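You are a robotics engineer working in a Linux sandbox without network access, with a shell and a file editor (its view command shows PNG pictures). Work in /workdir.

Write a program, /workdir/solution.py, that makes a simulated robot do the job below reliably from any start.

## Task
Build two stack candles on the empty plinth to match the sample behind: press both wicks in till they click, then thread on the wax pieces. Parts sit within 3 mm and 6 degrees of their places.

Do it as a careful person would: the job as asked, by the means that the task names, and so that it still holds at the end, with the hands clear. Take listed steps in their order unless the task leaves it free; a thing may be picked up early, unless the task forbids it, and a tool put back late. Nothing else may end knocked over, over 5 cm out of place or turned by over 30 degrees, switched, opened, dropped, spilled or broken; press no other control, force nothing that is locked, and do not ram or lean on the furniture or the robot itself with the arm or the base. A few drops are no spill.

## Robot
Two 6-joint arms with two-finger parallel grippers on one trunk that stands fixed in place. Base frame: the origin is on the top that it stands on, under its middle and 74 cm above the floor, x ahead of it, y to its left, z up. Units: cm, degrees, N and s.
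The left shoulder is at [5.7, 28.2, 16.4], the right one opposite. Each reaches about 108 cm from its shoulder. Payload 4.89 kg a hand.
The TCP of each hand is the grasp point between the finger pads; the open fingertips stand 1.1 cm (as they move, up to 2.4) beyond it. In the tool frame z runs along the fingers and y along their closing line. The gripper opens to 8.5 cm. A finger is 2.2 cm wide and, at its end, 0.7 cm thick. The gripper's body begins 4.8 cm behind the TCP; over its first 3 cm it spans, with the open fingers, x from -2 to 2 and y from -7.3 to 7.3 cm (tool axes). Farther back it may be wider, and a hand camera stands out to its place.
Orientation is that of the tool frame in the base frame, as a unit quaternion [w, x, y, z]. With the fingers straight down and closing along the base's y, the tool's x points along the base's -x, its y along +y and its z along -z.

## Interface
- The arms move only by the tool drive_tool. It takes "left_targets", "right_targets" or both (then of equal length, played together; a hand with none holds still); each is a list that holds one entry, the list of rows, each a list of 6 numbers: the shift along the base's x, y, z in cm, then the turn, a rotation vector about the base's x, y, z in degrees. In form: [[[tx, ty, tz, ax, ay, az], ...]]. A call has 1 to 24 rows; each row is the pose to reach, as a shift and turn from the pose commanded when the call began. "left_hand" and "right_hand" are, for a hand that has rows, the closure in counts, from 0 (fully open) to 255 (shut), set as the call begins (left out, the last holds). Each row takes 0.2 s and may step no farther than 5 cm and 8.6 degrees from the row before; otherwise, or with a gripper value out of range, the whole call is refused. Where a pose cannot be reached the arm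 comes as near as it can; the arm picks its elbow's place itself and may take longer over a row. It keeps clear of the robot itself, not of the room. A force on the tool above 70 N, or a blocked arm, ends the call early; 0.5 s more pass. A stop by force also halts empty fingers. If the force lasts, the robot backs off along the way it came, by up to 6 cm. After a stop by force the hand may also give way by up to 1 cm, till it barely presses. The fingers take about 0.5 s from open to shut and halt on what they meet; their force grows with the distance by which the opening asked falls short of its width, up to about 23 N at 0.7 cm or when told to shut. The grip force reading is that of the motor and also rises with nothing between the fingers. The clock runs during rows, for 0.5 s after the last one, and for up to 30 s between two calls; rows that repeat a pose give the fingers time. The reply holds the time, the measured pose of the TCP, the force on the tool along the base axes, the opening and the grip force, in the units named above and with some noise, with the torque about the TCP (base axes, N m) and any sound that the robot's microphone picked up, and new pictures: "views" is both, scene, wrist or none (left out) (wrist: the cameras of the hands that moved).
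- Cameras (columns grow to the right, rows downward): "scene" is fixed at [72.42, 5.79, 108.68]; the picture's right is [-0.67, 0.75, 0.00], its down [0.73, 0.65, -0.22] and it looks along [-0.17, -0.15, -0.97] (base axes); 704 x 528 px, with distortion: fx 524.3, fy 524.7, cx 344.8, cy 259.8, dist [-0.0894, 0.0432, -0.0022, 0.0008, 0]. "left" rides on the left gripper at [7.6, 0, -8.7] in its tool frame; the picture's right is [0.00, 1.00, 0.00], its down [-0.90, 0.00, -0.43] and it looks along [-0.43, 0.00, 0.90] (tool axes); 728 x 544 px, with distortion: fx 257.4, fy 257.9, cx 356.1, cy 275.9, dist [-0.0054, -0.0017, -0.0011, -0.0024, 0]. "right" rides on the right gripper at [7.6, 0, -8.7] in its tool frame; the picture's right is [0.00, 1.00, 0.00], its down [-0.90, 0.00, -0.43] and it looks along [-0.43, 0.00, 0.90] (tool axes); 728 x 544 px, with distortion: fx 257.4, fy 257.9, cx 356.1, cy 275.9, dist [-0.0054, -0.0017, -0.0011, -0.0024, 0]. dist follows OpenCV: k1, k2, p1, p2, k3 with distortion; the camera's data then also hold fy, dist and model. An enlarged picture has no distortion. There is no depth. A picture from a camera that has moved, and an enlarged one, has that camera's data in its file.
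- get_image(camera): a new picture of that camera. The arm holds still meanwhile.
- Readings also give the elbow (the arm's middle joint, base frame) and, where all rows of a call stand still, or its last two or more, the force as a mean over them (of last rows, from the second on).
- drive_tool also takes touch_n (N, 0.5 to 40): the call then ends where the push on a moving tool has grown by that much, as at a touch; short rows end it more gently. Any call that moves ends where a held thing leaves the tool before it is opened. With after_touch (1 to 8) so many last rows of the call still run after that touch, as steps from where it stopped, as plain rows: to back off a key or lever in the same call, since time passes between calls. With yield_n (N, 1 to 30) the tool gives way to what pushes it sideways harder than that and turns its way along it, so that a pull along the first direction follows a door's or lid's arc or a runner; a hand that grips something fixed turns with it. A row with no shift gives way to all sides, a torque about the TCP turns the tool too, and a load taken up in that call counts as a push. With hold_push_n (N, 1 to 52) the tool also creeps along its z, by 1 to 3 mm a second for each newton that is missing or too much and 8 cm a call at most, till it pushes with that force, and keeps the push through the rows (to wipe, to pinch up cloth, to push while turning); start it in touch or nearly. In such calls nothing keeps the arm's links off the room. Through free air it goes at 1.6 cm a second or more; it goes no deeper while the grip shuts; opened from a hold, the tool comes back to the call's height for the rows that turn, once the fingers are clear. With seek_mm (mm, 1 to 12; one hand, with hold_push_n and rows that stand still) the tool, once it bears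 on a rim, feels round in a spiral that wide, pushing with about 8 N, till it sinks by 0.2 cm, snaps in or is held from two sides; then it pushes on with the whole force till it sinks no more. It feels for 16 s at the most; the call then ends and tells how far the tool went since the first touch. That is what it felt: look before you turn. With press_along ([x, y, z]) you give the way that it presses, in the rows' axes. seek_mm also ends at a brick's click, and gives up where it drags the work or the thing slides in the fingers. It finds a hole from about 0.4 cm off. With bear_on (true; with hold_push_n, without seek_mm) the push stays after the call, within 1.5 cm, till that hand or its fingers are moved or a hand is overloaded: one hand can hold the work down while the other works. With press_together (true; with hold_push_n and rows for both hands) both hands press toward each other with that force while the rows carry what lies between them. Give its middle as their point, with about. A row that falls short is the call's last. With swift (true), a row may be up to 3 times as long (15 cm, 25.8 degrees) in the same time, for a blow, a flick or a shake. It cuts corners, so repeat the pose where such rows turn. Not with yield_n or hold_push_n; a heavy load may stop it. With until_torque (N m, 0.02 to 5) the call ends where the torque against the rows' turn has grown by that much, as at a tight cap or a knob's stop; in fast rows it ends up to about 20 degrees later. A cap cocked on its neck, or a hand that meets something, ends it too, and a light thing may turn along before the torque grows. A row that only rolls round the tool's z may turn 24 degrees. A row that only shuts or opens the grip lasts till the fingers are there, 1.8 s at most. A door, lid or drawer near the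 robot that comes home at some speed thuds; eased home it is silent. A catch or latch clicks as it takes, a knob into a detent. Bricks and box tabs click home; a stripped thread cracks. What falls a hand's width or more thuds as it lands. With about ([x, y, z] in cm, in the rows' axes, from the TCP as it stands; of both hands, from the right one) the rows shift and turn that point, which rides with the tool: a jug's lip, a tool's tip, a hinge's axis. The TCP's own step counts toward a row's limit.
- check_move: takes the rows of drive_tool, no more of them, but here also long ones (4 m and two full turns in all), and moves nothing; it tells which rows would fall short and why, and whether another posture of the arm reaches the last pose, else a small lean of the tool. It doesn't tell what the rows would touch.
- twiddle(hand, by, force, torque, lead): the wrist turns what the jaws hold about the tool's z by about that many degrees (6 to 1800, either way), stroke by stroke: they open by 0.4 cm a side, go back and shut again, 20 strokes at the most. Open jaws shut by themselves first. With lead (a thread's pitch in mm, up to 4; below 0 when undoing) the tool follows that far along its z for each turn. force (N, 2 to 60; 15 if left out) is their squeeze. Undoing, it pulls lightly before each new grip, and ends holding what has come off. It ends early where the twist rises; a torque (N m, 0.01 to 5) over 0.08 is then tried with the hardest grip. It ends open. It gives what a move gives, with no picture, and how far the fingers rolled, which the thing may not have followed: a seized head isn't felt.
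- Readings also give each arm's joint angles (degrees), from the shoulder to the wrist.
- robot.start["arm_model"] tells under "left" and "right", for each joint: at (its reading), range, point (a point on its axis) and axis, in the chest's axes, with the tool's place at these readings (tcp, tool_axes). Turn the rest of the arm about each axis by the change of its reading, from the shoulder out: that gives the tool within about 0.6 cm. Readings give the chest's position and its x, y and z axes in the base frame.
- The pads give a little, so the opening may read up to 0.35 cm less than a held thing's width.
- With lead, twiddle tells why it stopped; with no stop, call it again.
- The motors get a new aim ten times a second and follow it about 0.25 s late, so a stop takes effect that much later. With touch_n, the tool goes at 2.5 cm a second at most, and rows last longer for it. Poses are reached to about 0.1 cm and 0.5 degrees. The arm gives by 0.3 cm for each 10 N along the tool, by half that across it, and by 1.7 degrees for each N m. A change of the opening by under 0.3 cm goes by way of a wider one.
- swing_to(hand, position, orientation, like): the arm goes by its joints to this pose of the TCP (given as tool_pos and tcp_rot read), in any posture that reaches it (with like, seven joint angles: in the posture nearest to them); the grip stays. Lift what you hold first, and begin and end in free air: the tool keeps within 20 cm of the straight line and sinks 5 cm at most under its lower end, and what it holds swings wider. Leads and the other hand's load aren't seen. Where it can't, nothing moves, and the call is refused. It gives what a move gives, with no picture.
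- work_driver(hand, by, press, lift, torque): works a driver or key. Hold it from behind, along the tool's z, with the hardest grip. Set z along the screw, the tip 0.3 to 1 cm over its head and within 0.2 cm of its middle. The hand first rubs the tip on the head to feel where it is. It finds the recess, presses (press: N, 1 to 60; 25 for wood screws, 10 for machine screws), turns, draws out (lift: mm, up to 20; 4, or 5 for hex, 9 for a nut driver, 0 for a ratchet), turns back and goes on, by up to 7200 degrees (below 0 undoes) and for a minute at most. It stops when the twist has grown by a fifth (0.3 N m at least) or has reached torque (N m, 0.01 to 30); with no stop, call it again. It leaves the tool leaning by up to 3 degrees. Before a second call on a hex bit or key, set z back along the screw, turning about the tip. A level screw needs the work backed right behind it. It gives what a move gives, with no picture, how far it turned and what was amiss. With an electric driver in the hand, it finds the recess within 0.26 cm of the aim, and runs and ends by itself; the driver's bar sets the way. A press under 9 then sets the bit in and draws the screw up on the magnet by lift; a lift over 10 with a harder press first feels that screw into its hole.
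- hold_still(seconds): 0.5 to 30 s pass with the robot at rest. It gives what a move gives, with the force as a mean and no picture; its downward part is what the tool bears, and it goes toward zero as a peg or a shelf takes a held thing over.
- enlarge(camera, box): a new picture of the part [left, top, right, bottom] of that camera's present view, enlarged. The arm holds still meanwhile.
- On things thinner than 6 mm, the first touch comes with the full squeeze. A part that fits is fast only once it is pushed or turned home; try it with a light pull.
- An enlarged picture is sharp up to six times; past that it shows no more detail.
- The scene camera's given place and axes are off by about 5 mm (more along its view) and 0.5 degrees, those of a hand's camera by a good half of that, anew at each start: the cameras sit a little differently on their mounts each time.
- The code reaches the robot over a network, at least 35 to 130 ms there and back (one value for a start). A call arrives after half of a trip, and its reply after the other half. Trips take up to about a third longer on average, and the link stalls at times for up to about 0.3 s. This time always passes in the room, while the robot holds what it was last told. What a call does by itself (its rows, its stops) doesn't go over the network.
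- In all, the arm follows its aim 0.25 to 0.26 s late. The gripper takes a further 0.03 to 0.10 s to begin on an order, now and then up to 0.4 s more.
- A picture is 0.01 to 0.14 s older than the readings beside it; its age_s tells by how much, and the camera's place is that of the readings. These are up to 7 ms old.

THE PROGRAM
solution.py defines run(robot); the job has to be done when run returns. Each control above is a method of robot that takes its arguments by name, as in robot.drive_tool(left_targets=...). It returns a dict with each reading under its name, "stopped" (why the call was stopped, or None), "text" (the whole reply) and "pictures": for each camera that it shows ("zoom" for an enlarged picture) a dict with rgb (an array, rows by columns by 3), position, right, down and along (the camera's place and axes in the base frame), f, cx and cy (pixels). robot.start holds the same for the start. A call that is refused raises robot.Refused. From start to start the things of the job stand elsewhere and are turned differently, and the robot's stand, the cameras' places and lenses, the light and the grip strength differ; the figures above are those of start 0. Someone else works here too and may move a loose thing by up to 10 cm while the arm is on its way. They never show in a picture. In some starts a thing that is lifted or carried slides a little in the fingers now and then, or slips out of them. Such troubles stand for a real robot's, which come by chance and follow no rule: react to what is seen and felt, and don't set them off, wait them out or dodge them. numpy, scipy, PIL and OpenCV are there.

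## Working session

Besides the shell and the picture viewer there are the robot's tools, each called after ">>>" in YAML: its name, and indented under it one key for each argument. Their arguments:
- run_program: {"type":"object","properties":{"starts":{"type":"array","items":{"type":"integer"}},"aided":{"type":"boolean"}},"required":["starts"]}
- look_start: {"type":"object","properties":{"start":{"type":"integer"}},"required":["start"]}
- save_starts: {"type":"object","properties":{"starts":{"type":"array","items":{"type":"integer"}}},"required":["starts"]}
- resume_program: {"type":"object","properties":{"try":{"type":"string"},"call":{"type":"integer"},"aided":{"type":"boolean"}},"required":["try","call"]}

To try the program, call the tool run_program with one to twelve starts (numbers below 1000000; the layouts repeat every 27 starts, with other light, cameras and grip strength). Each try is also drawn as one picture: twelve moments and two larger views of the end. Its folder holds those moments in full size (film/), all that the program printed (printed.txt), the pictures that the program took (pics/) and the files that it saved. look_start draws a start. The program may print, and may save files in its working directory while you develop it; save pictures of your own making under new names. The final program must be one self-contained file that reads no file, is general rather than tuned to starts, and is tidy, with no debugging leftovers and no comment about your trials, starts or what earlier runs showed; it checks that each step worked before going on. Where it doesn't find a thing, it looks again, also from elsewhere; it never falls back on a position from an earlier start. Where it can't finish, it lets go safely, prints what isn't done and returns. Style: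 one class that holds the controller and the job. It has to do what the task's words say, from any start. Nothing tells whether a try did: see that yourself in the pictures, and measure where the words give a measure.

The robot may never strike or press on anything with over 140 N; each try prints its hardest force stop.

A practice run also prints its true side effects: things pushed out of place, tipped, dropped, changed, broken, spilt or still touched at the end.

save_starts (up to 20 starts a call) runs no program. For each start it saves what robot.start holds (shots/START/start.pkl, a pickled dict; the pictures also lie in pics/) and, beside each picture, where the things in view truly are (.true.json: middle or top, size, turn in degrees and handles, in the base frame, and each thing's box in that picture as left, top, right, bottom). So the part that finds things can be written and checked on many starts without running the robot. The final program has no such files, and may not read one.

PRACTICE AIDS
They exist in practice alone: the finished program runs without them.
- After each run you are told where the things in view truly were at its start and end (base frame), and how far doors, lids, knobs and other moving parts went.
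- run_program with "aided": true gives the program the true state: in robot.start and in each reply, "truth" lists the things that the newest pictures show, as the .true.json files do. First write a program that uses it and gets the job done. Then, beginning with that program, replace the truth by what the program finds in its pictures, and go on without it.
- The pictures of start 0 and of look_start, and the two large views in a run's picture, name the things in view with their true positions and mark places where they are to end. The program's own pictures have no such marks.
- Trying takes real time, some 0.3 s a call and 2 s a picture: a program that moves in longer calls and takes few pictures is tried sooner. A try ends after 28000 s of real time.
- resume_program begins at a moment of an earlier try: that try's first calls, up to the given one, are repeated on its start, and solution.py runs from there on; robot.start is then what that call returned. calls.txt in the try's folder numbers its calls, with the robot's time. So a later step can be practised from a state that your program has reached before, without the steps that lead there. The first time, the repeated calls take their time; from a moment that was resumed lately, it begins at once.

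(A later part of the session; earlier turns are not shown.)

>>> run_program:
  starts: [1998,2000,2002,2003,2004,2005,2007,2009,2010,2011,2013,2015]

```text
start 1998: the program ran to its end; ended at 477 s after 339 calls; force stops 0; side effects: none; picture: runs/037_start1998/film.png
truly, at the start (base frame, cm): candle plinth middle [32.5, -5.8, 1.0], turned 83.0 degrees; green wax disc middle [37.6, -23.0, 0.8], turned -1.0 degrees; pink wax ball middle [47.0, -5.6, 1.7], turned -9.0 degrees; yellow wax spindle middle [54.5, -19.5, 1.2], turned 60.0 degrees; purple wax drum middle [28.1, -43.8, 1.4], turned -6.0 degrees; orange wax cone middle [51.1, 19.4, 1.4], turned 15.0 degrees; cream wax dome middle [63.4, -19.3, 1.0], turned 113.0 degrees; orange wax drum middle [53.8, -10.3, 1.4], turned -155.0 degrees; pink wax spindle middle [49.3, -44.4, 1.2], turned -61.0 degrees; blue wax disc middle [45.9, 32.5, 0.8], turned -121.0 degrees; green wax cone middle [60.2, -35.5, 1.4], turned -108.0 degrees; yellow wax ball middle [44.9, -18.6, 1.7], turned -138.0 degrees; purple wax dome middle [32.4, 19.6, 1.0], turned 118.0 degrees; brass footed wick middle [36.1, -29.1, 9.1], turned 89.0 degrees; brass footed wick middle [23.8, 10.9, 9.1], turned 50.0 degrees; finished sample middle [14.7, -8.3, 12.2], turned 72.0 degrees
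truly, at the end (base frame, cm): candle plinth middle [32.5, -5.8, 1.0], turned 83.0 degrees; green wax disc middle [31.8, -10.7, 3.7], turned 7.0 degrees; pink wax ball middle [31.8, -10.8, 6.2], turned -28.0 degrees; yellow wax spindle middle [32.0, -10.7, 9.1], turned 80.0 degrees; purple wax drum middle [32.0, -10.7, 11.7], turned -15.0 degrees; orange wax cone middle [32.0, -10.8, 14.5], turned 20.0 degrees; cream wax dome middle [32.0, -10.7, 16.9], turned 113.0 degrees; orange wax drum middle [33.1, -0.7, 4.3], turned -165.0 degrees; pink wax spindle middle [33.1, -0.8, 6.9], turned -69.0 degrees; blue wax disc middle [33.0, -0.8, 8.9], turned -118.0 degrees; green wax cone middle [33.0, -0.8, 11.1], turned -118.0 degrees; yellow wax ball middle [33.1, -0.8, 14.2], turned -118.0 degrees; purple wax dome middle [33.1, -0.8, 16.9], turned 139.0 degrees; brass footed wick middle [33.1, -0.8, 10.3], turned -180.0 degrees; brass footed wick middle [31.9, -10.7, 10.3], turned 50.0 degrees
Candle 1: done
Candle 2: done

start 2000: the program ran to its end; ended at 658 s after 484 calls; force stops 0; side effects: none; picture: runs/037_start2000/film.png
truly, at the start (base frame, cm): candle plinth middle [30.0, -13.1, 1.0], turned 90.0 degrees; green wax disc middle [52.2, -32.8, 0.8], turned 26.0 degrees; pink wax ball middle [31.5, 27.5, 1.7], turned -8.0 degrees; yellow wax spindle middle [54.6, -1.4, 1.2], turned 127.0 degrees; purple wax drum middle [43.2, -37.9, 1.4], turned -132.0 degrees; orange wax cone middle [45.3, 21.5, 1.4], turned 125.0 degrees; cream wax dome middle [54.9, 6.7, 1.0], turned -30.0 degrees; orange wax drum middle [41.8, -10.0, 1.4], turned -175.0 degrees; pink wax spindle middle [51.0, -19.5, 1.2], turned 83.0 degrees; blue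 wax disc middle [44.7, 7.8, 0.8], turned 135.0 degrees; green wax cone middle [43.2, -21.0, 1.4], turned 110.0 degrees; yellow wax ball middle [51.3, -10.7, 1.7], turned 15.0 degrees; purple wax dome middle [54.7, 21.1, 1.0], turned 95.0 degrees; brass footed wick middle [36.2, -28.8, 9.1], turned 67.0 degrees; brass footed wick middle [35.4, 6.5, 9.1], turned -73.0 degrees
truly, at the end (base frame, cm): candle plinth middle [30.0, -13.1, 1.0], turned 90.0 degrees; green wax disc middle [30.0, -18.0, 3.7], turned 34.0 degrees; pink wax ball middle [30.1, -18.1, 6.2], turned -17.0 degrees; yellow wax spindle middle [30.0, -18.0, 9.1], turned 135.0 degrees; purple wax drum middle [30.0, -18.0, 11.7], turned -123.0 degrees; orange wax cone middle [29.9, -18.2, 14.5], turned 114.0 degrees; cream wax dome middle [30.0, -18.1, 16.9], turned -30.0 degrees; orange wax drum middle [29.9, -8.1, 4.3], turned -176.0 degrees; pink wax spindle middle [29.9, -8.1, 6.9], turned 88.0 degrees; blue wax disc middle [30.0, -8.1, 8.9], turned 88.0 degrees; green wax cone middle [29.9, -8.1, 11.1], turned 122.0 degrees; yellow wax ball middle [30.0, -8.1, 14.2], turned 15.0 degrees; purple wax dome middle [30.0, -8.1, 16.9], turned 100.0 degrees; brass footed wick middle [30.0, -18.1, 10.3], turned 39.0 degrees; brass footed wick middle [30.0, -8.1, 10.3], turned -103.0 degrees
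The wick slipped out of the fingers.
Candle 1: done
Candle 2: done

start 2002: the program ran to its end; ended at 558 s after 388 calls; force stops 0; side effects: none; picture: runs/037_start2002/film.png
truly, at the start (base frame, cm): candle plinth middle [30.7, -1.9, 1.0], turned 79.0 degrees; green wax disc middle [35.0, -18.8, 0.8], turned -28.0 degrees; pink wax ball middle [46.3, 23.0, 1.7], turned 100.0 degrees; yellow wax spindle middle [27.2, 34.3, 1.2], turned -114.0 degrees; purple wax drum middle [57.1, -34.8, 1.4], turned -140.0 degrees; orange wax cone middle [51.2, 5.5, 1.4], turned 129.0 degrees; cream wax dome middle [58.3, -26.0, 1.0], turned 154.0 degrees; orange wax drum middle [56.3, -1.8, 1.4], turned 17.0 degrees; pink wax spindle middle [44.3, -7.6, 1.2], turned 71.0 degrees; blue wax disc middle [56.1, 15.0, 0.8], turned 43.0 degrees; green wax cone middle [52.2, -44.5, 1.4], turned 154.0 degrees; yellow wax ball middle [42.6, -29.8, 1.7], turned -6.0 degrees; purple wax dome middle [34.2, 29.2, 1.0], turned -22.0 degrees; brass footed wick middle [26.7, 13.6, 9.1], turned 84.0 degrees
truly, at the end (base frame, cm): candle plinth middle [30.7, -1.9, 1.0], turned 80.0 degrees; green wax disc middle [29.9, -6.8, 3.7], turned -14.0 degrees; pink wax ball middle [29.8, -6.8, 6.2], turned 102.0 degrees; yellow wax spindle middle [29.7, -6.8, 9.1], turned -124.0 degrees; purple wax drum middle [29.7, -6.7, 11.7], turned -170.0 degrees; orange wax cone middle [29.8, -6.8, 14.5], turned 122.0 degrees; cream wax dome middle [29.8, -6.8, 16.9], turned 150.0 degrees; orange wax drum middle [31.6, 3.1, 4.3], turned 45.0 degrees; pink wax spindle middle [31.6, 3.0, 6.9], turned 74.0 degrees; blue wax disc middle [31.6, 3.0, 8.9], turned 35.0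 degrees; green wax cone middle [31.6, 3.0, 11.1], turned 167.0 degrees; yellow wax ball middle [31.7, 3.1, 14.2], turned -5.0 degrees; purple wax dome middle [31.6, 3.1, 16.9], turned 2.0 degrees; brass footed wick middle [31.6, 3.1, 10.3], turned 130.0 degrees; brass footed wick middle [29.8, -6.8, 10.3], turned 79.0 degrees
A wick came loose and has to be pressed home again.
Trouble with the purple drum: the purple drum met something above its seat
Candle 1: done
Candle 2: done

start 2003: the program ran to its end; ended at 463 s after 335 calls; force stops 0; side effects: none; picture: runs/037_start2003/film.png
truly, at the start (base frame, cm): candle plinth middle [21.3, -13.2, 1.0], turned -6.0 degrees; green wax disc middle [49.4, -20.7, 0.8], turned 176.0 degrees; pink wax ball middle [41.7, 10.1, 1.7], turned 56.0 degrees; yellow wax spindle middle [50.9, 9.1, 1.2], turned -133.0 degrees; purple wax drum middle [46.4, -36.1, 1.4], turned -153.0 degrees; orange wax cone middle [23.4, 25.6, 1.4], turned -21.0 degrees; cream wax dome middle [39.2, -40.9, 1.0], turned 155.0 degrees; orange wax drum middle [14.7, 3.4, 1.4], turned -162.0 degrees; pink wax spindle middle [50.1, -43.6, 1.2], turned 111.0 degrees; blue wax disc middle [51.7, 25.2, 0.8], turned -74.0 degrees; green wax cone middle [51.7, -6.0, 1.4], turned -115.0 degrees; yellow wax ball middle [35.7, -49.4, 1.7], turned -28.0 degrees; purple wax dome middle [38.9, 27.7, 1.0], turned -145.0 degrees; brass footed wick middle [42.1, -21.7, 9.1], turned 103.0 degrees; brass footed wick middle [41.2, -6.0, 9.1], turned 36.0 degrees
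truly, at the end (base frame, cm): candle plinth middle [21.3, -13.2, 1.0], turned -6.0 degrees; green wax disc middle [16.4, -12.6, 3.7], turned -148.0 degrees; pink wax ball middle [16.3, -12.6, 6.2], turned 41.0 degrees; yellow wax spindle middle [16.3, -12.6, 9.1], turned -20.0 degrees; purple wax drum middle [16.3, -12.6, 11.7], turned -131.0 degrees; orange wax cone middle [16.3, -12.6, 14.5], turned 88.0 degrees; cream wax dome middle [16.4, -12.6, 16.9], turned 147.0 degrees; orange wax drum middle [26.3, -13.8, 4.3], turned -174.0 degrees; pink wax spindle middle [26.2, -13.7, 6.9], turned 118.0 degrees; blue wax disc middle [26.3, -13.7, 8.9], turned -71.0 degrees; green wax cone middle [26.4, -13.7, 11.1], turned -120.0 degrees; yellow wax ball middle [26.2, -13.7, 14.2], turned -34.0 degrees; purple wax dome middle [26.3, -13.7, 16.9], turned -144.0 degrees; brass footed wick middle [26.3, -13.7, 10.3], turned 103.0 degrees; brass footed wick middle [16.3, -12.6, 10.3], turned 35.0 degrees
Candle 1: done
Candle 2: done

start 2004: the program ran to its end; ended at 449 s after 333 calls; force stops 0; side effects: none; picture: runs/037_start2004/film.png
truly, at the start (base frame, cm): candle plinth middle [31.1, 0.9, 1.0], turned 88.0 degrees; green wax disc middle [36.8, -27.0, 0.8], turned 173.0 degrees; pink wax ball middle [40.8, 23.0, 1.7], turned -132.0 degrees; yellow wax spindle middle [38.7, -16.3, 1.2], turned -88.0 degrees; purple wax drum middle [45.5, -32.4, 1.4], turned 76.0 degrees; orange wax cone middle [31.8, 23.6, 1.4], turned -135.0 degrees; cream wax dome middle [58.5, -17.9, 1.0], turned -130.0 degrees; orange wax drum middle [55.8, 37.6, 1.4], turned 23.0 degrees; pink wax spindle middle [50.1, -16.0, 1.2], turned 4.0 degrees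; blue wax disc middle [48.3, 2.9, 0.8], turned 14.0 degrees; green wax cone middle [48.6, -7.8, 1.4], turned -143.0 degrees; yellow wax ball middle [45.3, -44.6, 1.7], turned 144.0 degrees; purple wax dome middle [53.4, 25.0, 1.0], turned 174.0 degrees; brass footed wick middle [28.6, -16.9, 9.1], turned 173.0 degrees; brass footed wick middle [36.7, 16.2, 9.1], turned -97.0 degrees
truly, at the end (base frame, cm): candle plinth middle [31.1, 0.9, 1.0], turned 88.0 degrees; green wax disc middle [30.9, -4.1, 3.7], turned 180.0 degrees; pink wax ball middle [30.9, -4.0, 6.2], turned -102.0 degrees; yellow wax spindle middle [30.9, -4.1, 9.1], turned -79.0 degrees; purple wax drum middle [30.9, -4.1, 11.7], turned 49.0 degrees; orange wax cone middle [30.9, -4.2, 14.5], turned -125.0 degrees; cream wax dome middle [30.9, -4.0, 16.9], turned -122.0 degrees; orange wax drum middle [31.3, 5.9, 4.3], turned 30.0 degrees; pink wax spindle middle [31.3, 5.9, 6.9], turned 56.0 degrees; blue wax disc middle [31.3, 5.9, 8.9], turned 39.0 degrees; green wax cone middle [31.3, 6.0, 11.1], turned -138.0 degrees; yellow wax ball middle [31.2, 6.0, 14.2], turned 143.0 degrees; purple wax dome middle [31.2, 5.9, 16.9], turned -179.0 degrees; brass footed wick middle [30.9, -4.1, 10.3], turned 173.0 degrees; brass footed wick middle [31.3, 5.9, 10.3], turned -66.0 degrees
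Candle 1: done
Candle 2: done

start 2005: the program ran to its end; ended at 460 s after 337 calls; force stops 0; side effects: none; picture: runs/037_start2005/film.png
truly, at the start (base frame, cm): candle plinth middle [38.7, 12.2, 1.0], turned 9.0 degrees; green wax disc middle [37.1, -22.4, 0.8], turned 105.0 degrees; pink wax ball middle [39.2, 24.8, 1.7], turned 178.0 degrees; yellow wax spindle middle [49.2, 44.3, 1.2], turned 54.0 degrees; purple wax drum middle [51.8, -30.0, 1.4], turned -149.0 degrees; orange wax cone middle [55.3, 22.6, 1.4], turned -151.0 degrees; cream wax dome middle [40.7, -13.1, 1.0], turned 107.0 degrees; orange wax drum middle [25.7, 49.5, 1.4], turned 51.0 degrees; pink wax spindle middle [55.7, -17.6, 1.2], turned -110.0 degrees; blue wax disc middle [56.3, 32.7, 0.8], turned 123.0 degrees; green wax cone middle [38.2, -2.0, 1.4], turned 101.0 degrees; yellow wax ball middle [52.8, 6.2, 1.7], turned -4.0 degrees; purple wax dome middle [45.0, 4.6, 1.0], turned 45.0 degrees; brass footed wick middle [28.3, -18.1, 7.5], turned -28.0 degrees; brass footed wick middle [29.5, 31.3, 9.1], turned -17.0 degrees; finished sample middle [24.9, 3.1, 12.2], turned 106.0 degrees
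truly, at the end (base frame, cm): candle plinth middle [38.7, 12.2, 1.0], turned 9.0 degrees; green wax disc middle [33.7, 11.3, 3.7], turned 90.0 degrees; pink wax ball middle [33.7, 11.5, 6.2], turned 75.0 degrees; yellow wax spindle middle [33.8, 11.5, 9.1], turned 19.0 degrees; purple wax drum middle [33.8, 11.4, 11.7], turned 157.0 degrees; orange wax cone middle [33.8, 11.4, 14.5], turned -168.0 degrees; cream wax dome middle [33.8, 11.4, 16.9], turned 104.0 degrees; orange wax drum middle [43.6, 13.1, 4.3], turned 44.0 degrees; pink wax spindle middle [43.7, 13.1, 6.9], turned -121.0 degrees; blue wax disc middle [43.7, 13.1, 8.9], turned 123.0 degrees; green wax cone middle [43.6, 12.9, 11.1], turned 95.0 degrees; yellow wax ball middle [43.6, 12.9, 14.2], turned 7.0 degrees; purple wax dome middle [43.6, 13.0, 16.9], turned 38.0 degrees; brass footed wick middle [43.6, 13.0, 10.3], turned -176.0 degrees; brass footed wick middle [33.8, 11.4, 10.3], turned -16.0 degrees
Candle 1: done
Candle 2: done

start 2007: the program ran to its end; ended at 505 s after 368 calls; force stops 0; side effects: none; picture: runs/037_start2007/film.png
truly, at the start (base frame, cm): candle plinth middle [30.2, -11.5, 1.0], turned 78.0 degrees; green wax disc middle [30.4, -40.8, 0.8], turned -164.0 degrees; pink wax ball middle [49.8, 5.5, 1.7], turned 116.0 degrees; yellow wax spindle middle [43.3, -6.6, 1.2], turned 159.0 degrees; purple wax drum middle [57.5, -16.0, 1.4], turned 118.0 degrees; orange wax cone middle [39.0, 25.8, 1.4], turned 162.0 degrees; cream wax dome middle [41.4, -21.1, 1.0], turned -69.0 degrees; orange wax drum middle [55.0, -6.0, 1.4], turned -12.0 degrees; pink wax spindle middle [38.8, -46.3, 1.2], turned -46.0 degrees; blue wax disc middle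 [28.0, 3.8, 0.8], turned -89.0 degrees; green wax cone middle [46.7, -44.4, 1.4], turned 74.0 degrees; yellow wax ball middle [52.0, -26.9, 1.7], turned -33.0 degrees; purple wax dome middle [38.6, 7.9, 1.0], turned -12.0 degrees; brass footed wick middle [29.7, -31.6, 9.1], turned 93.0 degrees; brass footed wick middle [33.2, 16.1, 9.1], turned 70.0 degrees
truly, at the end (base frame, cm): candle plinth middle [30.2, -11.5, 1.0], turned 78.0 degrees; green wax disc middle [29.1, -16.3, 3.7], turned 135.0 degrees; pink wax ball middle [29.1, -16.4, 6.2], turned 105.0 degrees; yellow wax spindle middle [29.1, -16.4, 9.1], turned 139.0 degrees; purple wax drum middle [29.1, -16.4, 11.7], turned 109.0 degrees; orange wax cone middle [29.1, -16.4, 14.5], turned 148.0 degrees; cream wax dome middle [29.2, -16.3, 16.9], turned -64.0 degrees; orange wax drum middle [31.3, -6.6, 4.3], turned 5.0 degrees; pink wax spindle middle [31.3, -6.6, 6.9], turned 34.0 degrees; blue wax disc middle [31.3, -6.6, 8.9], turned -96.0 degrees; green wax cone middle [31.3, -6.5, 11.1], turned 85.0 degrees; yellow wax ball middle [31.3, -6.7, 14.2], turned -43.0 degrees; purple wax dome middle [31.4, -6.6, 16.9], turned -6.0 degrees; brass footed wick middle [31.3, -6.6, 10.3], turned 87.0 degrees; brass footed wick middle [29.2, -16.4, 10.3], turned 71.0 degrees
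The pink spindle slipped out of the fingers.
Candle 1: done
Candle 2: done

start 2009: the program ran to its end; ended at 489 s after 347 calls; force stops 0; side effects: none; picture: runs/037_start2009/film.png
truly, at the start (base frame, cm): candle plinth middle [44.4, -8.9, 1.0], turned 64.0 degrees; green wax disc middle [47.1, -21.4, 0.8], turned 33.0 degrees; pink wax ball middle [52.5, 25.4, 1.7], turned -94.0 degrees; yellow wax spindle middle [61.1, 6.4, 1.2], turned -139.0 degrees; purple wax drum middle [34.6, -32.3, 1.4], turned -65.0 degrees; orange wax cone middle [54.6, 10.0, 1.4], turned -26.0 degrees; cream wax dome middle [55.3, -0.2, 1.0], turned -91.0 degrees; orange wax drum middle [54.4, -9.6, 1.4], turned -17.0 degrees; pink wax spindle middle [56.2, -48.1, 1.2], turned 99.0 degrees; blue wax disc middle [19.8, 15.4, 0.8], turned -113.0 degrees; green wax cone middle [31.0, -46.1, 1.4], turned -18.0 degrees; yellow wax ball middle [56.1, -22.0, 1.7], turned -169.0 degrees; purple wax dome middle [37.0, 28.9, 1.0], turned 163.0 degrees; brass footed wick middle [46.7, -28.2, 9.1], turned 86.0 degrees; brass footed wick middle [29.0, 6.7, 9.1], turned 153.0 degrees; finished sample middle [33.2, -9.0, 12.2], turned 64.0 degrees
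truly, at the end (base frame, cm): candle plinth middle [44.4, -8.9, 1.0], turned 64.0 degrees; green wax disc middle [42.2, -13.4, 3.7], turned 87.0 degrees; pink wax ball middle [42.3, -13.4, 6.2], turned -80.0 degrees; yellow wax spindle middle [42.3, -13.4, 9.1], turned -155.0 degrees; purple wax drum middle [42.3, -13.4, 11.7], turned -66.0 degrees; orange wax cone middle [42.3, -13.4, 14.5], turned -27.0 degrees; cream wax dome middle [42.3, -13.3, 16.9], turned -139.0 degrees; orange wax drum middle [46.5, -4.4, 4.3], turned -9.0 degrees; pink wax spindle middle [46.6, -4.4, 6.9], turned 90.0 degrees; blue wax disc middle [46.6, -4.3, 8.9], turned -144.0 degrees; green wax cone middle [46.6, -4.3, 11.1], turned -20.0 degrees; yellow wax ball middle [46.6, -4.3, 14.2], turned -161.0 degrees; purple wax dome middle [46.6, -4.3, 16.9], turned 165.0 degrees; brass footed wick middle [42.2, -13.4, 10.3], turned 146.0 degrees; brass footed wick middle [46.6, -4.4, 10.3], turned 45.0 degrees
Candle 1: done
Candle 2: done

start 2010: the program ran to its end; ended at 459 s after 344 calls; force stops 0; side effects: none; picture: runs/037_start2010/film.png
truly, at the start (base frame, cm): candle plinth middle [30.6, 10.8, 1.0], turned 92.0 degrees; green wax disc middle [39.2, -8.3, 0.8], turned -50.0 degrees; pink wax ball middle [51.1, 4.3, 1.7], turned -98.0 degrees; yellow wax spindle middle [53.9, 47.5, 1.2], turned -159.0 degrees; purple wax drum middle [53.9, -15.7, 1.4], turned 124.0 degrees; orange wax cone middle [44.2, 4.2, 1.4], turned 46.0 degrees; cream wax dome middle [61.0, -28.5, 1.0], turned -10.0 degrees; orange wax drum middle [42.5, 19.5, 1.4], turned 155.0 degrees; pink wax spindle middle [44.9, -18.6, 1.2], turned -118.0 degrees; blue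 wax disc middle [36.6, 37.5, 0.8], turned 122.0 degrees; green wax cone middle [49.6, 24.4, 1.4], turned 105.0 degrees; yellow wax ball middle [33.9, -21.6, 1.7], turned 156.0 degrees; purple wax dome middle [50.7, -7.5, 1.0], turned -127.0 degrees; brass footed wick middle [29.3, -7.1, 9.1], turned 90.0 degrees; brass footed wick middle [42.7, 26.2, 9.1], turned -149.0 degrees
truly, at the end (base frame, cm): candle plinth middle [30.6, 10.7, 1.0], turned 92.0 degrees; green wax disc middle [30.7, 5.7, 3.7], turned -101.0 degrees; pink wax ball middle [30.8, 5.7, 6.2], turned -87.0 degrees; yellow wax spindle middle [30.7, 5.7, 9.1], turned -156.0 degrees; purple wax drum middle [30.8, 5.7, 11.7], turned 135.0 degrees; orange wax cone middle [30.8, 5.7, 14.5], turned 52.0 degrees; cream wax dome middle [30.9, 5.8, 16.9], turned -15.0 degrees; orange wax drum middle [30.3, 15.7, 4.3], turned -143.0 degrees; pink wax spindle middle [30.3, 15.7, 6.9], turned -41.0 degrees; blue wax disc middle [30.3, 15.7, 8.9], turned 103.0 degrees; green wax cone middle [30.4, 15.8, 11.1], turned 116.0 degrees; yellow wax ball middle [30.4, 15.7, 14.2], turned 149.0 degrees; purple wax dome middle [30.4, 15.8, 16.9], turned -123.0 degrees; brass footed wick middle [30.4, 15.7, 10.3], turned 90.0 degrees; brass footed wick middle [30.8, 5.7, 10.3], turned -105.0 degrees
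Candle 1: done
Candle 2: done

start 2011: the program ran to its end; ended at 457 s after 334 calls; force stops 0; side effects: none; picture: runs/037_start2011/film.png
truly, at the start (base frame, cm): candle plinth middle [31.0, 5.5, 1.0], turned 81.0 degrees; green wax disc middle [35.0, -28.9, 0.8], turned -167.0 degrees; pink wax ball middle [58.1, 39.4, 1.7], turned 2.0 degrees; yellow wax spindle middle [51.9, 20.9, 1.2], turned -172.0 degrees; purple wax drum middle [44.1, -14.1, 1.4], turned -129.0 degrees; orange wax cone middle [56.0, -1.1, 1.4], turned -111.0 degrees; cream wax dome middle [53.8, -32.4, 1.0], turned 51.0 degrees; orange wax drum middle [41.5, 35.0, 1.4], turned -7.0 degrees; pink wax spindle middle [45.3, -28.5, 1.2], turned -158.0 degrees; blue wax disc middle [24.9, 31.1, 0.8], turned 62.0 degrees; green wax cone middle [53.8, -19.4, 1.4], turned 48.0 degrees; yellow wax ball middle [46.8, 13.1, 1.7], turned 81.0 degrees; purple wax dome middle [45.5, -3.4, 1.0], turned -105.0 degrees; brass footed wick middle [37.4, -16.2, 9.1], turned 91.0 degrees; brass footed wick middle [23.5, 22.0, 9.1], turned 69.0 degrees
truly, at the end (base frame, cm): candle plinth middle [31.0, 5.5, 1.0], turned 81.0 degrees; green wax disc middle [30.2, 0.6, 3.7], turned -178.0 degrees; pink wax ball middle [30.3, 0.6, 6.2], turned 2.0 degrees; yellow wax spindle middle [30.3, 0.6, 9.1], turned 167.0 degrees; purple wax drum middle [30.2, 0.5, 11.7], turned -136.0 degrees; orange wax cone middle [30.3, 0.7, 14.5], turned -102.0 degrees; cream wax dome middle [30.3, 0.6, 16.9], turned 57.0 degrees; orange wax drum middle [31.8, 10.4, 4.3], turned -22.0 degrees; pink wax spindle middle [31.8, 10.4, 6.9], turned -163.0 degrees; blue wax disc middle [31.7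, 10.5, 8.9], turned 73.0 degrees; green wax cone middle [31.7, 10.5, 11.1], turned 51.0 degrees; yellow wax ball middle [31.7, 10.5, 14.2], turned 100.0 degrees; purple wax dome middle [31.7, 10.5, 16.9], turned -105.0 degrees; brass footed wick middle [30.2, 0.6, 10.3], turned 62.0 degrees; brass footed wick middle [31.8, 10.5, 10.3], turned 68.0 degrees
Candle 1: done
Candle 2: done

start 2013: the program ran to its end; ended at 429 s after 317 calls; force stops 0; side effects: none; picture: runs/037_start2013/film.png
truly, at the start (base frame, cm): candle plinth middle [26.7, -17.9, 1.0], turned 74.0 degrees; green wax disc middle [45.6, -42.0, 0.8], turned -132.0 degrees; pink wax ball middle [26.8, 0.6, 1.7], turned -25.0 degrees; yellow wax spindle middle [50.5, 0.7, 1.2], turned 126.0 degrees; purple wax drum middle [55.4, -53.7, 1.4], turned -25.0 degrees; orange wax cone middle [38.4, -7.9, 1.4], turned -128.0 degrees; cream wax dome middle [44.8, -23.5, 1.0], turned 93.0 degrees; orange wax drum middle [36.0, -24.3, 1.4], turned 64.0 degrees; pink wax spindle middle [45.4, -32.7, 1.2], turned -3.0 degrees; blue wax disc middle [43.1, 16.8, 0.8], turned -14.0 degrees; green wax cone middle [48.0, -11.2, 1.4], turned -31.0 degrees; yellow wax ball middle [40.8, -53.5, 1.7], turned 52.0 degrees; purple wax dome middle [35.8, 15.5, 1.0], turned 150.0 degrees; brass footed wick middle [20.8, -33.9, 9.1], turned 108.0 degrees; brass footed wick middle [36.9, 5.6, 9.1], turned 78.0 degrees
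truly, at the end (base frame, cm): candle plinth middle [26.7, -17.9, 1.0], turned 74.0 degrees; green wax disc middle [25.4, -22.7, 3.7], turned -124.0 degrees; pink wax ball middle [25.5, -22.8, 6.2], turned -52.0 degrees; yellow wax spindle middle [25.3, -22.7, 9.1], turned 137.0 degrees; purple wax drum middle [25.4, -22.8, 11.7], turned -35.0 degrees; orange wax cone middle [25.4, -22.8, 14.5], turned -159.0 degrees; cream wax dome middle [25.4, -22.8, 16.9], turned 91.0 degrees; orange wax drum middle [28.1, -13.1, 4.3], turned 47.0 degrees; pink wax spindle middle [28.1, -13.1, 6.9], turned -10.0 degrees; blue wax disc middle [28.0, -13.2, 8.9], turned -1.0 degrees; green wax cone middle [28.2, -13.1, 11.1], turned -36.0 degrees; yellow wax ball middle [28.0, -13.1, 14.2], turned 59.0 degrees; purple wax dome middle [28.2, -13.1, 16.9], turned 153.0 degrees; brass footed wick middle [25.4, -22.7, 10.3], turned 93.0 degrees; brass footed wick middle [28.1, -13.1, 10.3], turned 107.0 degrees
Candle 1: done
Candle 2: done

start 2015: the program ran to its end; ended at 493 s after 370 calls; force stops 0; side effects: none; picture: runs/037_start2015/film.png
truly, at the start (base frame, cm): candle plinth middle [30.6, -4.5, 1.0], turned 97.0 degrees; green wax disc middle [55.6, -21.3, 0.8], turned -131.0 degrees; pink wax ball middle [45.8, 23.1, 1.7], turned 127.0 degrees; yellow wax spindle middle [53.9, 14.6, 1.2], turned 150.0 degrees; purple wax drum middle [42.5, -13.5, 1.4], turned 112.0 degrees; orange wax cone middle [42.9, -5.2, 1.4], turned -154.0 degrees; cream wax dome middle [31.4, -40.5, 1.0], turned 58.0 degrees; orange wax drum middle [51.1, -8.3, 1.4], turned -5.0 degrees; pink wax spindle middle [55.2, -35.0, 1.2], turned 150.0 degrees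; blue wax disc middle [43.6, 37.2, 0.8], turned -59.0 degrees; green wax cone middle [46.2, 3.1, 1.4], turned -88.0 degrees; yellow wax ball middle [30.9, -32.4, 1.7], turned 163.0 degrees; purple wax dome middle [37.8, 11.0, 1.0], turned -27.0 degrees; brass footed wick middle [23.7, -20.7, 9.1], turned 98.0 degrees; brass footed wick middle [27.1, 15.2, 9.1], turned 59.0 degrees
truly, at the end (base frame, cm): candle plinth middle [30.6, -4.5, 1.0], turned 97.0 degrees; green wax disc middle [31.3, -9.5, 3.7], turned -137.0 degrees; pink wax ball middle [31.2, -9.5, 6.2], turned 128.0 degrees; yellow wax spindle middle [31.3, -9.5, 9.1], turned 137.0 degrees; purple wax drum middle [31.3, -9.5, 11.7], turned 111.0 degrees; orange wax cone middle [31.2, -9.5, 14.5], turned -162.0 degrees; cream wax dome middle [31.3, -9.5, 16.9], turned 62.0 degrees; orange wax drum middle [30.0, 0.4, 4.3], turned 10.0 degrees; pink wax spindle middle [30.1, 0.4, 6.9], turned 150.0 degrees; blue wax disc middle [30.1, 0.4, 8.9], turned -53.0 degrees; green wax cone middle [30.1, 0.4, 11.1], turned -77.0 degrees; yellow wax ball middle [30.1, 0.5, 14.2], turned 144.0 degrees; purple wax dome middle [30.0, 0.5, 16.9], turned -19.0 degrees; brass footed wick middle [30.0, 0.4, 10.3], turned 81.0 degrees; brass footed wick middle [31.2, -9.5, 10.3], turned 59.0 degrees
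Candle 1: done
Candle 2: done
```

```bash
cd /workdir; md5sum solution.py; wc -l solution.py; ls runs | tail -30
```

```text
8579a253fc4819d9bb1b03b754111232  solution.py
1341 solution.py
034_start2
034_start4
035_start111
035_start113
035_start116
035_start118
035_start122
035_start123
036_start1000
036_start1002
036_start1004
036_start1006
036_start1007
036_start1009
036_start1013
036_start1015
036_start1018
036_start1021
037_start1998
037_start2000
037_start2002
037_start2003
037_start2004
037_start2005
037_start2007
037_start2009
037_start2010
037_start2011
037_start2013
037_start2015
```

```bash
cd /workdir; sed -n 1,330p solution.py
```

```text
"""Build two stack candles like the sample: click both wicks into the plinth, then thread on the wax.

Things are found by fitting their outlines to the hand cameras' pictures. Every part is gripped
with the hand tilted and its camera on top, so that the camera sees both the part and its target
and the wick passes in front of it. Whether a wick is fast is told by its sounds.
A hand's pose is (x, y, z, heading, tilt). Units: cm, degrees, N.
"""
import heapq
import re
from itertools import islice, starmap
from types import SimpleNamespace

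import cv2
import numpy as np
from scipy.optimize import least_squares, linear_sum_assignment
from scipy.spatial.transform import Rotation

# The sample's two candles from the foot up.
CANDLES = (
    ("green disc", "pink ball", "yellow spindle", "purple drum", "orange cone", "cream dome"),
    ("orange drum", "pink spindle", "blue disc", "green cone", "yellow ball", "purple dome"),
)
# Outlines as (radius, height) from the foot up; for the wick, its stud and flange.
PROFILES = {
    "disc": ((2.42, 0), (2.73, 0.35), (2.73, 1.25), (2.42, 1.6)),
    "ball": ((1.23, 0), (1.72, 0.5), (2.01, 1.1), (2.1, 1.7), (2.01, 2.3), (1.72, 2.9), (1.23, 3.4)),
    "spindle": ((1.15, 0), (2.52, 0.78), (2.52, 1.62), (1.15, 2.4)),
    "drum": ((1.68, 0), (1.81, 0.25), (1.81, 2.55), (1.68, 2.8)),
    "cone": ((2.1, 0), (2.21, 0.1), (2.21, 0.85), (1.1, 2.8)),
    "dome": ((1.48, 0), (1.58, 0.1), (1.58, 0.9), (1.45, 1.4), (1.05, 1.8), (0.55, 2.0)),
    "wick": ((1.0, 0), (1.87, 0.8), (1.87, 1.7)),
}
ONE_WAY_UP = ("cone", "dome", "wick")
WICK_LENGTH, ROD_RADIUS, STUD_LENGTH = 18.1, 0.165, 0.8
MOUTH_RADIUS = 0.55
TOP_RIMS = {"cone": (0.28, 1.1), "dome": (0.28,)}  # the radii of the edges on tops that have no such mouth
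# The leans at which a toppled part comes to rest.
RESTING_LEANS = {"disc": (90,), "ball": (60, 90), "spindle": (90,), "drum": (90,),
                 "cone": (120, 180), "dome": (100, 180), "wick": (41, 96)}
PLINTH = (10.0, 4.5, 2.0)  # half length, half width, height
SOCKETS = np.array([(-5.0, 0, 0), (5.0, 0, 0)])
SOCKET_RADIUS, SOCKET_BEVEL = 1.03, 0.14
SAMPLE_STAND = (11.5, 5.5, 5.0)
SEAT, WICK_TOP = 2.9, 19.3  # heights of a clicked wick's flange and tip
# Colours as log(red / green) and log(blue / green), less those of the table.
TONES = {
    "table": (0.0, 0.0), "grey": (-0.16, 0.21), "cream": (-0.11, 0.08), "pink": (0.33, 0.31),
    "orange": (0.35, -0.38), "yellow": (0.05, -0.62), "green": (-0.45, -0.09),
    "blue": (-0.44, 0.49), "purple": (0.06, 0.61),
}
LABELS = {name: number for number, name in enumerate(TONES)}

SIDES = {"left": 1, "right": -1}
UP = np.array([0.0, 0.0, 1.0])
RIGHT_SHOULDER = np.array([6.0, -42.0, 16.4])  # on the axis of the arm's base
UPPER_ARM, FOREARM = 42.5, 39.2
# The arms' bases and the post between them, as prisms: centre, half size, rounding.
ROBOT_STAND = (((6, 42, 0), (8, 8, 12), 8), ((6, -42, 0), (8, 8, 12), 8),
               ((0, 0, 0), (6.5, 6.5, 13), 6.5), ((-9, 0, 0), (8, 4, 90), 3))
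WALL_GAP = 10.0
TILT = 50.0  # of the hand that holds a part upright
SEATING_TILTS = (47.0, 62.0)  # less, and the camera meets the wick; more, and the hand meets the plinth
TABLE_TILTS = (-40.0, 62.0)  # at which hand and camera stay clear of the table
FLIP_TILTS = (-62.0, 70.0)  # the same with the fingertips a little above the table, to turn a part over
PAD_HALF_WIDTH = 1.1
LIFT, STAND_OFF = 6.0, 8.0
CRUISE, CARRY = 22.5, 12.0  # an empty hand goes high, a full one low, so that what slips does not fall far
RUN_UP = np.array([(1, 1, 0.6), (0, 0, 0.6), (0, 0, 0.3), (0, 0, 0)])
YIELD = 4.0
SQUEEZE = 1.2  # by how much the opening asked falls short of a part's width
ENTRY = 0.25  # a piece is let go with so much wick in the mouth of its bore
DETOUR = ((-12, -12, 3, -30, -25), (12, 12, 28, 30, 8))  # the range of a winding route's offsets
CAMERA = np.array([7.6, 0, -8.7])  # in the tool frame
SIGHT = np.array([-0.11, 0, 0.99])  # a line of sight from it that passes above the fingers and what they hold
# Poses of the left hand; those of the right hand are their mirror images.
SURVEY = ((49, 28.6, 39.6, 180, 22), (49.9, 16.5, 37.9, 225, 45))
PARKED = (48, 30, 55, 180, 10)
WORK_SPOT = np.array([44.0, 0, 0])  # both hands reach it easily
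SEARCH_POINTS = np.array([(0, 0, 0), (38, 0, 0), (-38, 0, 0), (0, 20, 0), (0, -20, 0)])  # in the table's frame
CLOSE_UP = [236, 212, 476, 392]  # the part of a hand's picture round the finger pads


def unit(vector):
    return vector / np.maximum(np.linalg.norm(vector, axis=-1, keepdims=True), 1e-9)


def level(heading):
    """The level unit vector of a heading."""
    angle = np.radians(heading)
    return np.stack([np.cos(angle), np.sin(angle), np.zeros_like(angle)], -1)


def heading_of(vector):
    return np.degrees(np.arctan2(vector[1], vector[0]))


def angle_between(heading, other):
    return abs((heading - other + 180) % 360 - 180)


def other_hand(hand):
    return "left" if hand == "right" else "right"


def mirrored(pose, hand):
    """A pose of the left hand, for either hand."""
    return np.array(pose, float) * [1, SIDES[hand], 1, SIDES[hand], 1] + [0, 0, 0, 360 * (hand == "right"), 0]


def raised(pose, height):
    return pose + [0, 0, height, 0, 0]


def merit_of(room):
    """What room to spare is worth: the first centimetre much, the fourth little."""
    return -6 * np.exp(-1.2 * room)


def tool_axes(poses):
    """The tool's axes, as columns, at one pose or many."""
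    ahead, tilt = level(poses[..., 3]), np.radians(poses[..., 4:])
    x = np.cos(tilt) * ahead + np.sin(tilt) * UP
    z = np.sin(tilt) * ahead - np.cos(tilt) * UP
    return np.stack([x, np.cross(z, x), z], -1)


def drawn_back(pose):
    return pose - np.r_[STAND_OFF * tool_axes(pose)[:, 2], 0, 0]


def turned(heading):
    """The axes of an upright thing whose x axis has a heading."""
    return Rotation.from_euler("z", heading, degrees=True).as_matrix()


def leaning(heading, lean):
    """The axes of an upright thing after it has leant over toward a heading."""
    return Rotation.from_rotvec(level(heading + 90) * lean, degrees=True).as_matrix()


def lean_of(axes):
    return np.degrees(np.arccos(np.clip(axes[2, 2], -1, 1)))


def middle_of(part):
    return part.origin + part.axes[:, 2] * part.height / 2


def fingertip(opening):
    """How far the fingertips stand beyond the TCP."""
    return np.sqrt(5.7 ** 2 - (opening / 2 - 0.5) ** 2) - 3.19


def circle(count):
    return level(np.arange(count) * 360 / count)


def grid(x_range, y_range):
    """Points on the table, half a centimetre apart."""
    return np.stack(np.meshgrid(np.arange(*x_range, 0.5), np.arange(*y_range, 0.5), 0.0, indexing="ij"), -1)[:, :, 0]


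def prism_gap(local, half, rounding):
    """Distance of points from a box whose upright edges are rounded; below zero inside it."""
    beyond = np.abs(local) - half
    x, y = beyond[..., 0] + rounding, beyond[..., 1] + rounding
    side = np.hypot(x.clip(0), y.clip(0)) - rounding
    return np.hypot(side.clip(0), beyond[..., 2].clip(0)) + np.maximum(side, beyond[..., 2]).clip(None, 0)


TABLE = grid((-20, 100), (-80, 80))


class CandleBuilder:
    """Sees the parts with the hand cameras, moves the arms among them and builds the candles."""

    def __init__(self, robot):
        self.robot = robot
        self.readings = dict(robot.start)
        self.aims = {hand: self.tool(hand) for hand in SIDES}
        self.table_tone = {}
        self.mounts = {hand: np.zeros(6) for hand in SIDES}
        self.candles = [[self.part("yellow wick"), *map(self.part, names)] for names in CANDLES]
        self.parts = self.candles[0] + self.candles[1]
        self.table = self.plinth = self.stand = None
        self.sample_parts = []
        self.load = None
        self.chance = np.random.default_rng(0)
        self.tries = []  # hands and poses used so far for the present part
        self.clicked = [False, False]
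        self.number = 0  # of the candle being worked on

    @staticmethod
    def part(name):
        """A wax piece or a wick. Its origin is the middle of its foot, its z axis runs along the bore or rod."""
        colour, shape = name.split()
        radii, heights = np.transpose(PROFILES[shape])
        return SimpleNamespace(
            name="wick" if shape == "wick" else name, colour=colour, shape=shape,
            radius=radii.max(), height=heights[-1], waist=heights[radii == radii.max()].mean(),
            origin=None, axes=np.eye(3), placed=False)

    def ask(self, control, **arguments):
        """Call a control and keep its readings. A wick snaps as it clicks home and pops as it comes loose."""
        try:
            reply = getattr(self.robot, control)(**arguments)
        except self.robot.Refused as refusal:
            raise RuntimeError(f"the robot refused a call: {refusal}") from None
        self.readings.update(reply)
        for sound in re.findall("snap|click|pop", str(reply.get("heard"))):
            self.clicked[self.number] = sound != "pop"
            if sound == "pop":
                print("A wick came loose and has to be pressed home again.")
        return reply

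    def tool(self, hand):
        """The measured position and axes of a hand's tool."""
        w, x, y, z = self.readings[f"{hand}_tcp_rot"]
        return np.array(self.readings[f"{hand}_tool_pos"], float), Rotation.from_quat([x, y, z, w]).as_matrix()

    def pose(self, hand):
        position, axes = self.tool(hand)
        heading = heading_of(axes[:, 1]) + 90
        return np.r_[position, heading, np.degrees(np.arctan2(axes[:, 2] @ level(heading), -axes[2, 2]))]

    def opening(self, hand):
        return self.readings[f"{hand}_grip_width"]

    # ---- Pictures ----

    def photo(self, hand, box=None):
        """A new view from a hand's camera, whole or enlarged."""
        if box is None:
            return self.view(hand, self.ask("get_image", camera=hand)["pictures"][hand])
        return self.view(hand, self.ask("enlarge", camera=hand, box=box)["pictures"]["zoom"])

    def view(self, hand, picture):
        """A picture without distortion, with its camera and the colour label of each pixel."""
        rgb = np.asarray(picture["rgb"], np.float32)
        focal = np.array([picture["f"], picture.get("fy", picture["f"])], float)
        centre = np.array([picture["cx"], picture["cy"]], float)
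        if picture.get("dist") is not None:
            matrix = np.array([[focal[0], 0, centre[0]], [0, focal[1], centre[1]], [0, 0, 1]])
            maps = cv2.initUndistortRectifyMap(
                matrix, np.array(picture["dist"], float), None, matrix, rgb.shape[1::-1], cv2.CV_32FC1)
            rgb = cv2.remap(rgb, *maps, cv2.INTER_CUBIC, borderMode=cv2.BORDER_REPLICATE).clip(0, 255)
        view = SimpleNamespace(
            hand=hand, rgb=rgb, focal=focal, centre=centre, tool=self.tool(hand),
            given=(np.array(picture["position"], float),
                   np.array([picture[axis] for axis in ("right", "down", "along")], float)))
        self.mount(view)
        self.label_colours(view)
        spheres = self.hand_spheres(hand)
        spheres = spheres[spheres[:, 2] > -8]
        centres = view.tool[0] + spheres[:, :3] @ view.tool[1].T
        view.free = self.blot(view, np.ones_like(view.light), centres, spheres[:, 3])
        return view

    def label_colours(self, view):
        """Give a view its colour labels, its brightness relative to the table and its thin pale streaks."""
        red, green, blue = cv2.split(np.log(cv2.GaussianBlur(view.rgb, (3, 3), 0.6) + 3))
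        thin = cv2.morphologyEx(blue, cv2.MORPH_TOPHAT, np.ones((7, 7)))
        red, blue, light = red - green, blue - green, (red + green + blue) / 3
        if view.hand not in self.table_tone:
            # Of all that fills much of the middle of the first view, the table is warmest in colour.
            pixels = self.project(view, grid((10, 50), (-35, 35)))[0]
            tones = np.array([self.sample(image, pixels).ravel() for image in (red, blue, light)])
            warmth = tones[0] - tones[1]
            self.table_tone[view.hand] = np.median(tones[:, abs(warmth - np.percentile(warmth, 80)) < 0.12], 1)
        table_red, table_blue, table_light = self.table_tone[view.hand]
        distances = [(red - table_red - r) ** 2 + (blue - table_blue - b) ** 2 for r, b in TONES.values()]
        view.label = np.argmin(distances, 0).astype(np.uint8)
        table = light[view.label == LABELS["table"]]
        view.light = light - (np.median(table) if table.size > 5000 else table_light)
        view.label[(view.label == LABELS["cream"]) & (view.light < -0.2)] = LABELS["grey"]
        view.streaks = cv2.dilate((thin * (view.label <= LABELS["cream"]) / 0.25).clip(0, 1), np.ones((3, 3)))

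    def mount(self, view):
        """Put the view's camera where the calibration says that it truly sits."""
        shift, turn = self.mounts[view.hand].reshape(2, 3) @ view.tool[1].T
        view.origin = view.given[0] + shift
        view.axes = view.given[1] @ Rotation.from_rotvec(turn).as_matrix().T

    @staticmethod
    def project(view, points):
        """Pixels of points, and how many pixels a centimetre takes there."""
        local = (points - view.origin) @ view.axes.T
        depth = np.maximum(local[..., 2:], 0.5)
        return local[..., :2] / depth * view.focal + view.centre, view.focal[0] / depth[..., 0]

    @staticmethod
    def sample(image, pixels):
        """An image's values at a 2D array of pixels; zero outside it."""
        return cv2.remap(image, pixels.clip(-9, 9999).astype(np.float32), None, cv2.INTER_LINEAR)

    def blot(self, view, image, centres, radii):
        """Clear an image where spheres show in it."""
        for centre, radius in zip(centres, radii):
            pixel, scale = self.project(view, centre)
            if view.focal[0] / scale > 2 * radius:
                cv2.circle(image, tuple(pixel.astype(int)), int(1.15 * radius * scale) + 1, 0, -1)
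        return image

    # ---- Fitting models to pictures ----

    @staticmethod
    def model(points=(), colour=None, holes=(), rod=()):
        """What shows of a thing: a coloured convex body, holes (centre, radius, facing), a rod."""
        return SimpleNamespace(points=np.array(points), colour=colour, holes=holes, rod=np.array(rod))

    def model_of(self, part):
        points = np.concatenate([radius * circle(48) + height * UP for radius, height in PROFILES[part.shape]])
        if part.shape == "wick":
            return self.model(points, part.colour, rod=np.linspace(3, WICK_LENGTH - 1, 24))
        rims = [(part.height * UP, rim, 1) for rim in TOP_RIMS.get(part.shape, (MOUTH_RADIUS,))]
        return self.model(points, part.colour, [(0 * UP, MOUTH_RADIUS, -1), *rims])

    def features(self, view, model, origin, axes):
        """Points on the edges of a model as a view would show it, with their normals in the picture."""
        if len(model.points):
            points = origin + model.points @ axes.T
            pixels = self.project(view, points)[0]
            hull = cv2.convexHull(pixels.astype(np.float32), returnPoints=False)[:, 0]
            hull = np.r_[hull, hull[0]]
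            sides = np.diff(pixels[hull], axis=0)
            run = np.r_[0, np.cumsum(np.linalg.norm(sides, axis=1))]
            stops = (np.arange(48) + 0.5) / 48 * run[-1]
            normals = unit(sides[np.searchsorted(run, stops).clip(1) - 1]) @ [[0, -1], [1, 0]]
            yield "outline", np.stack([np.interp(stops, run, row) for row in points[hull].T], 1), normals
        for centre, radius, facing in model.holes:
```

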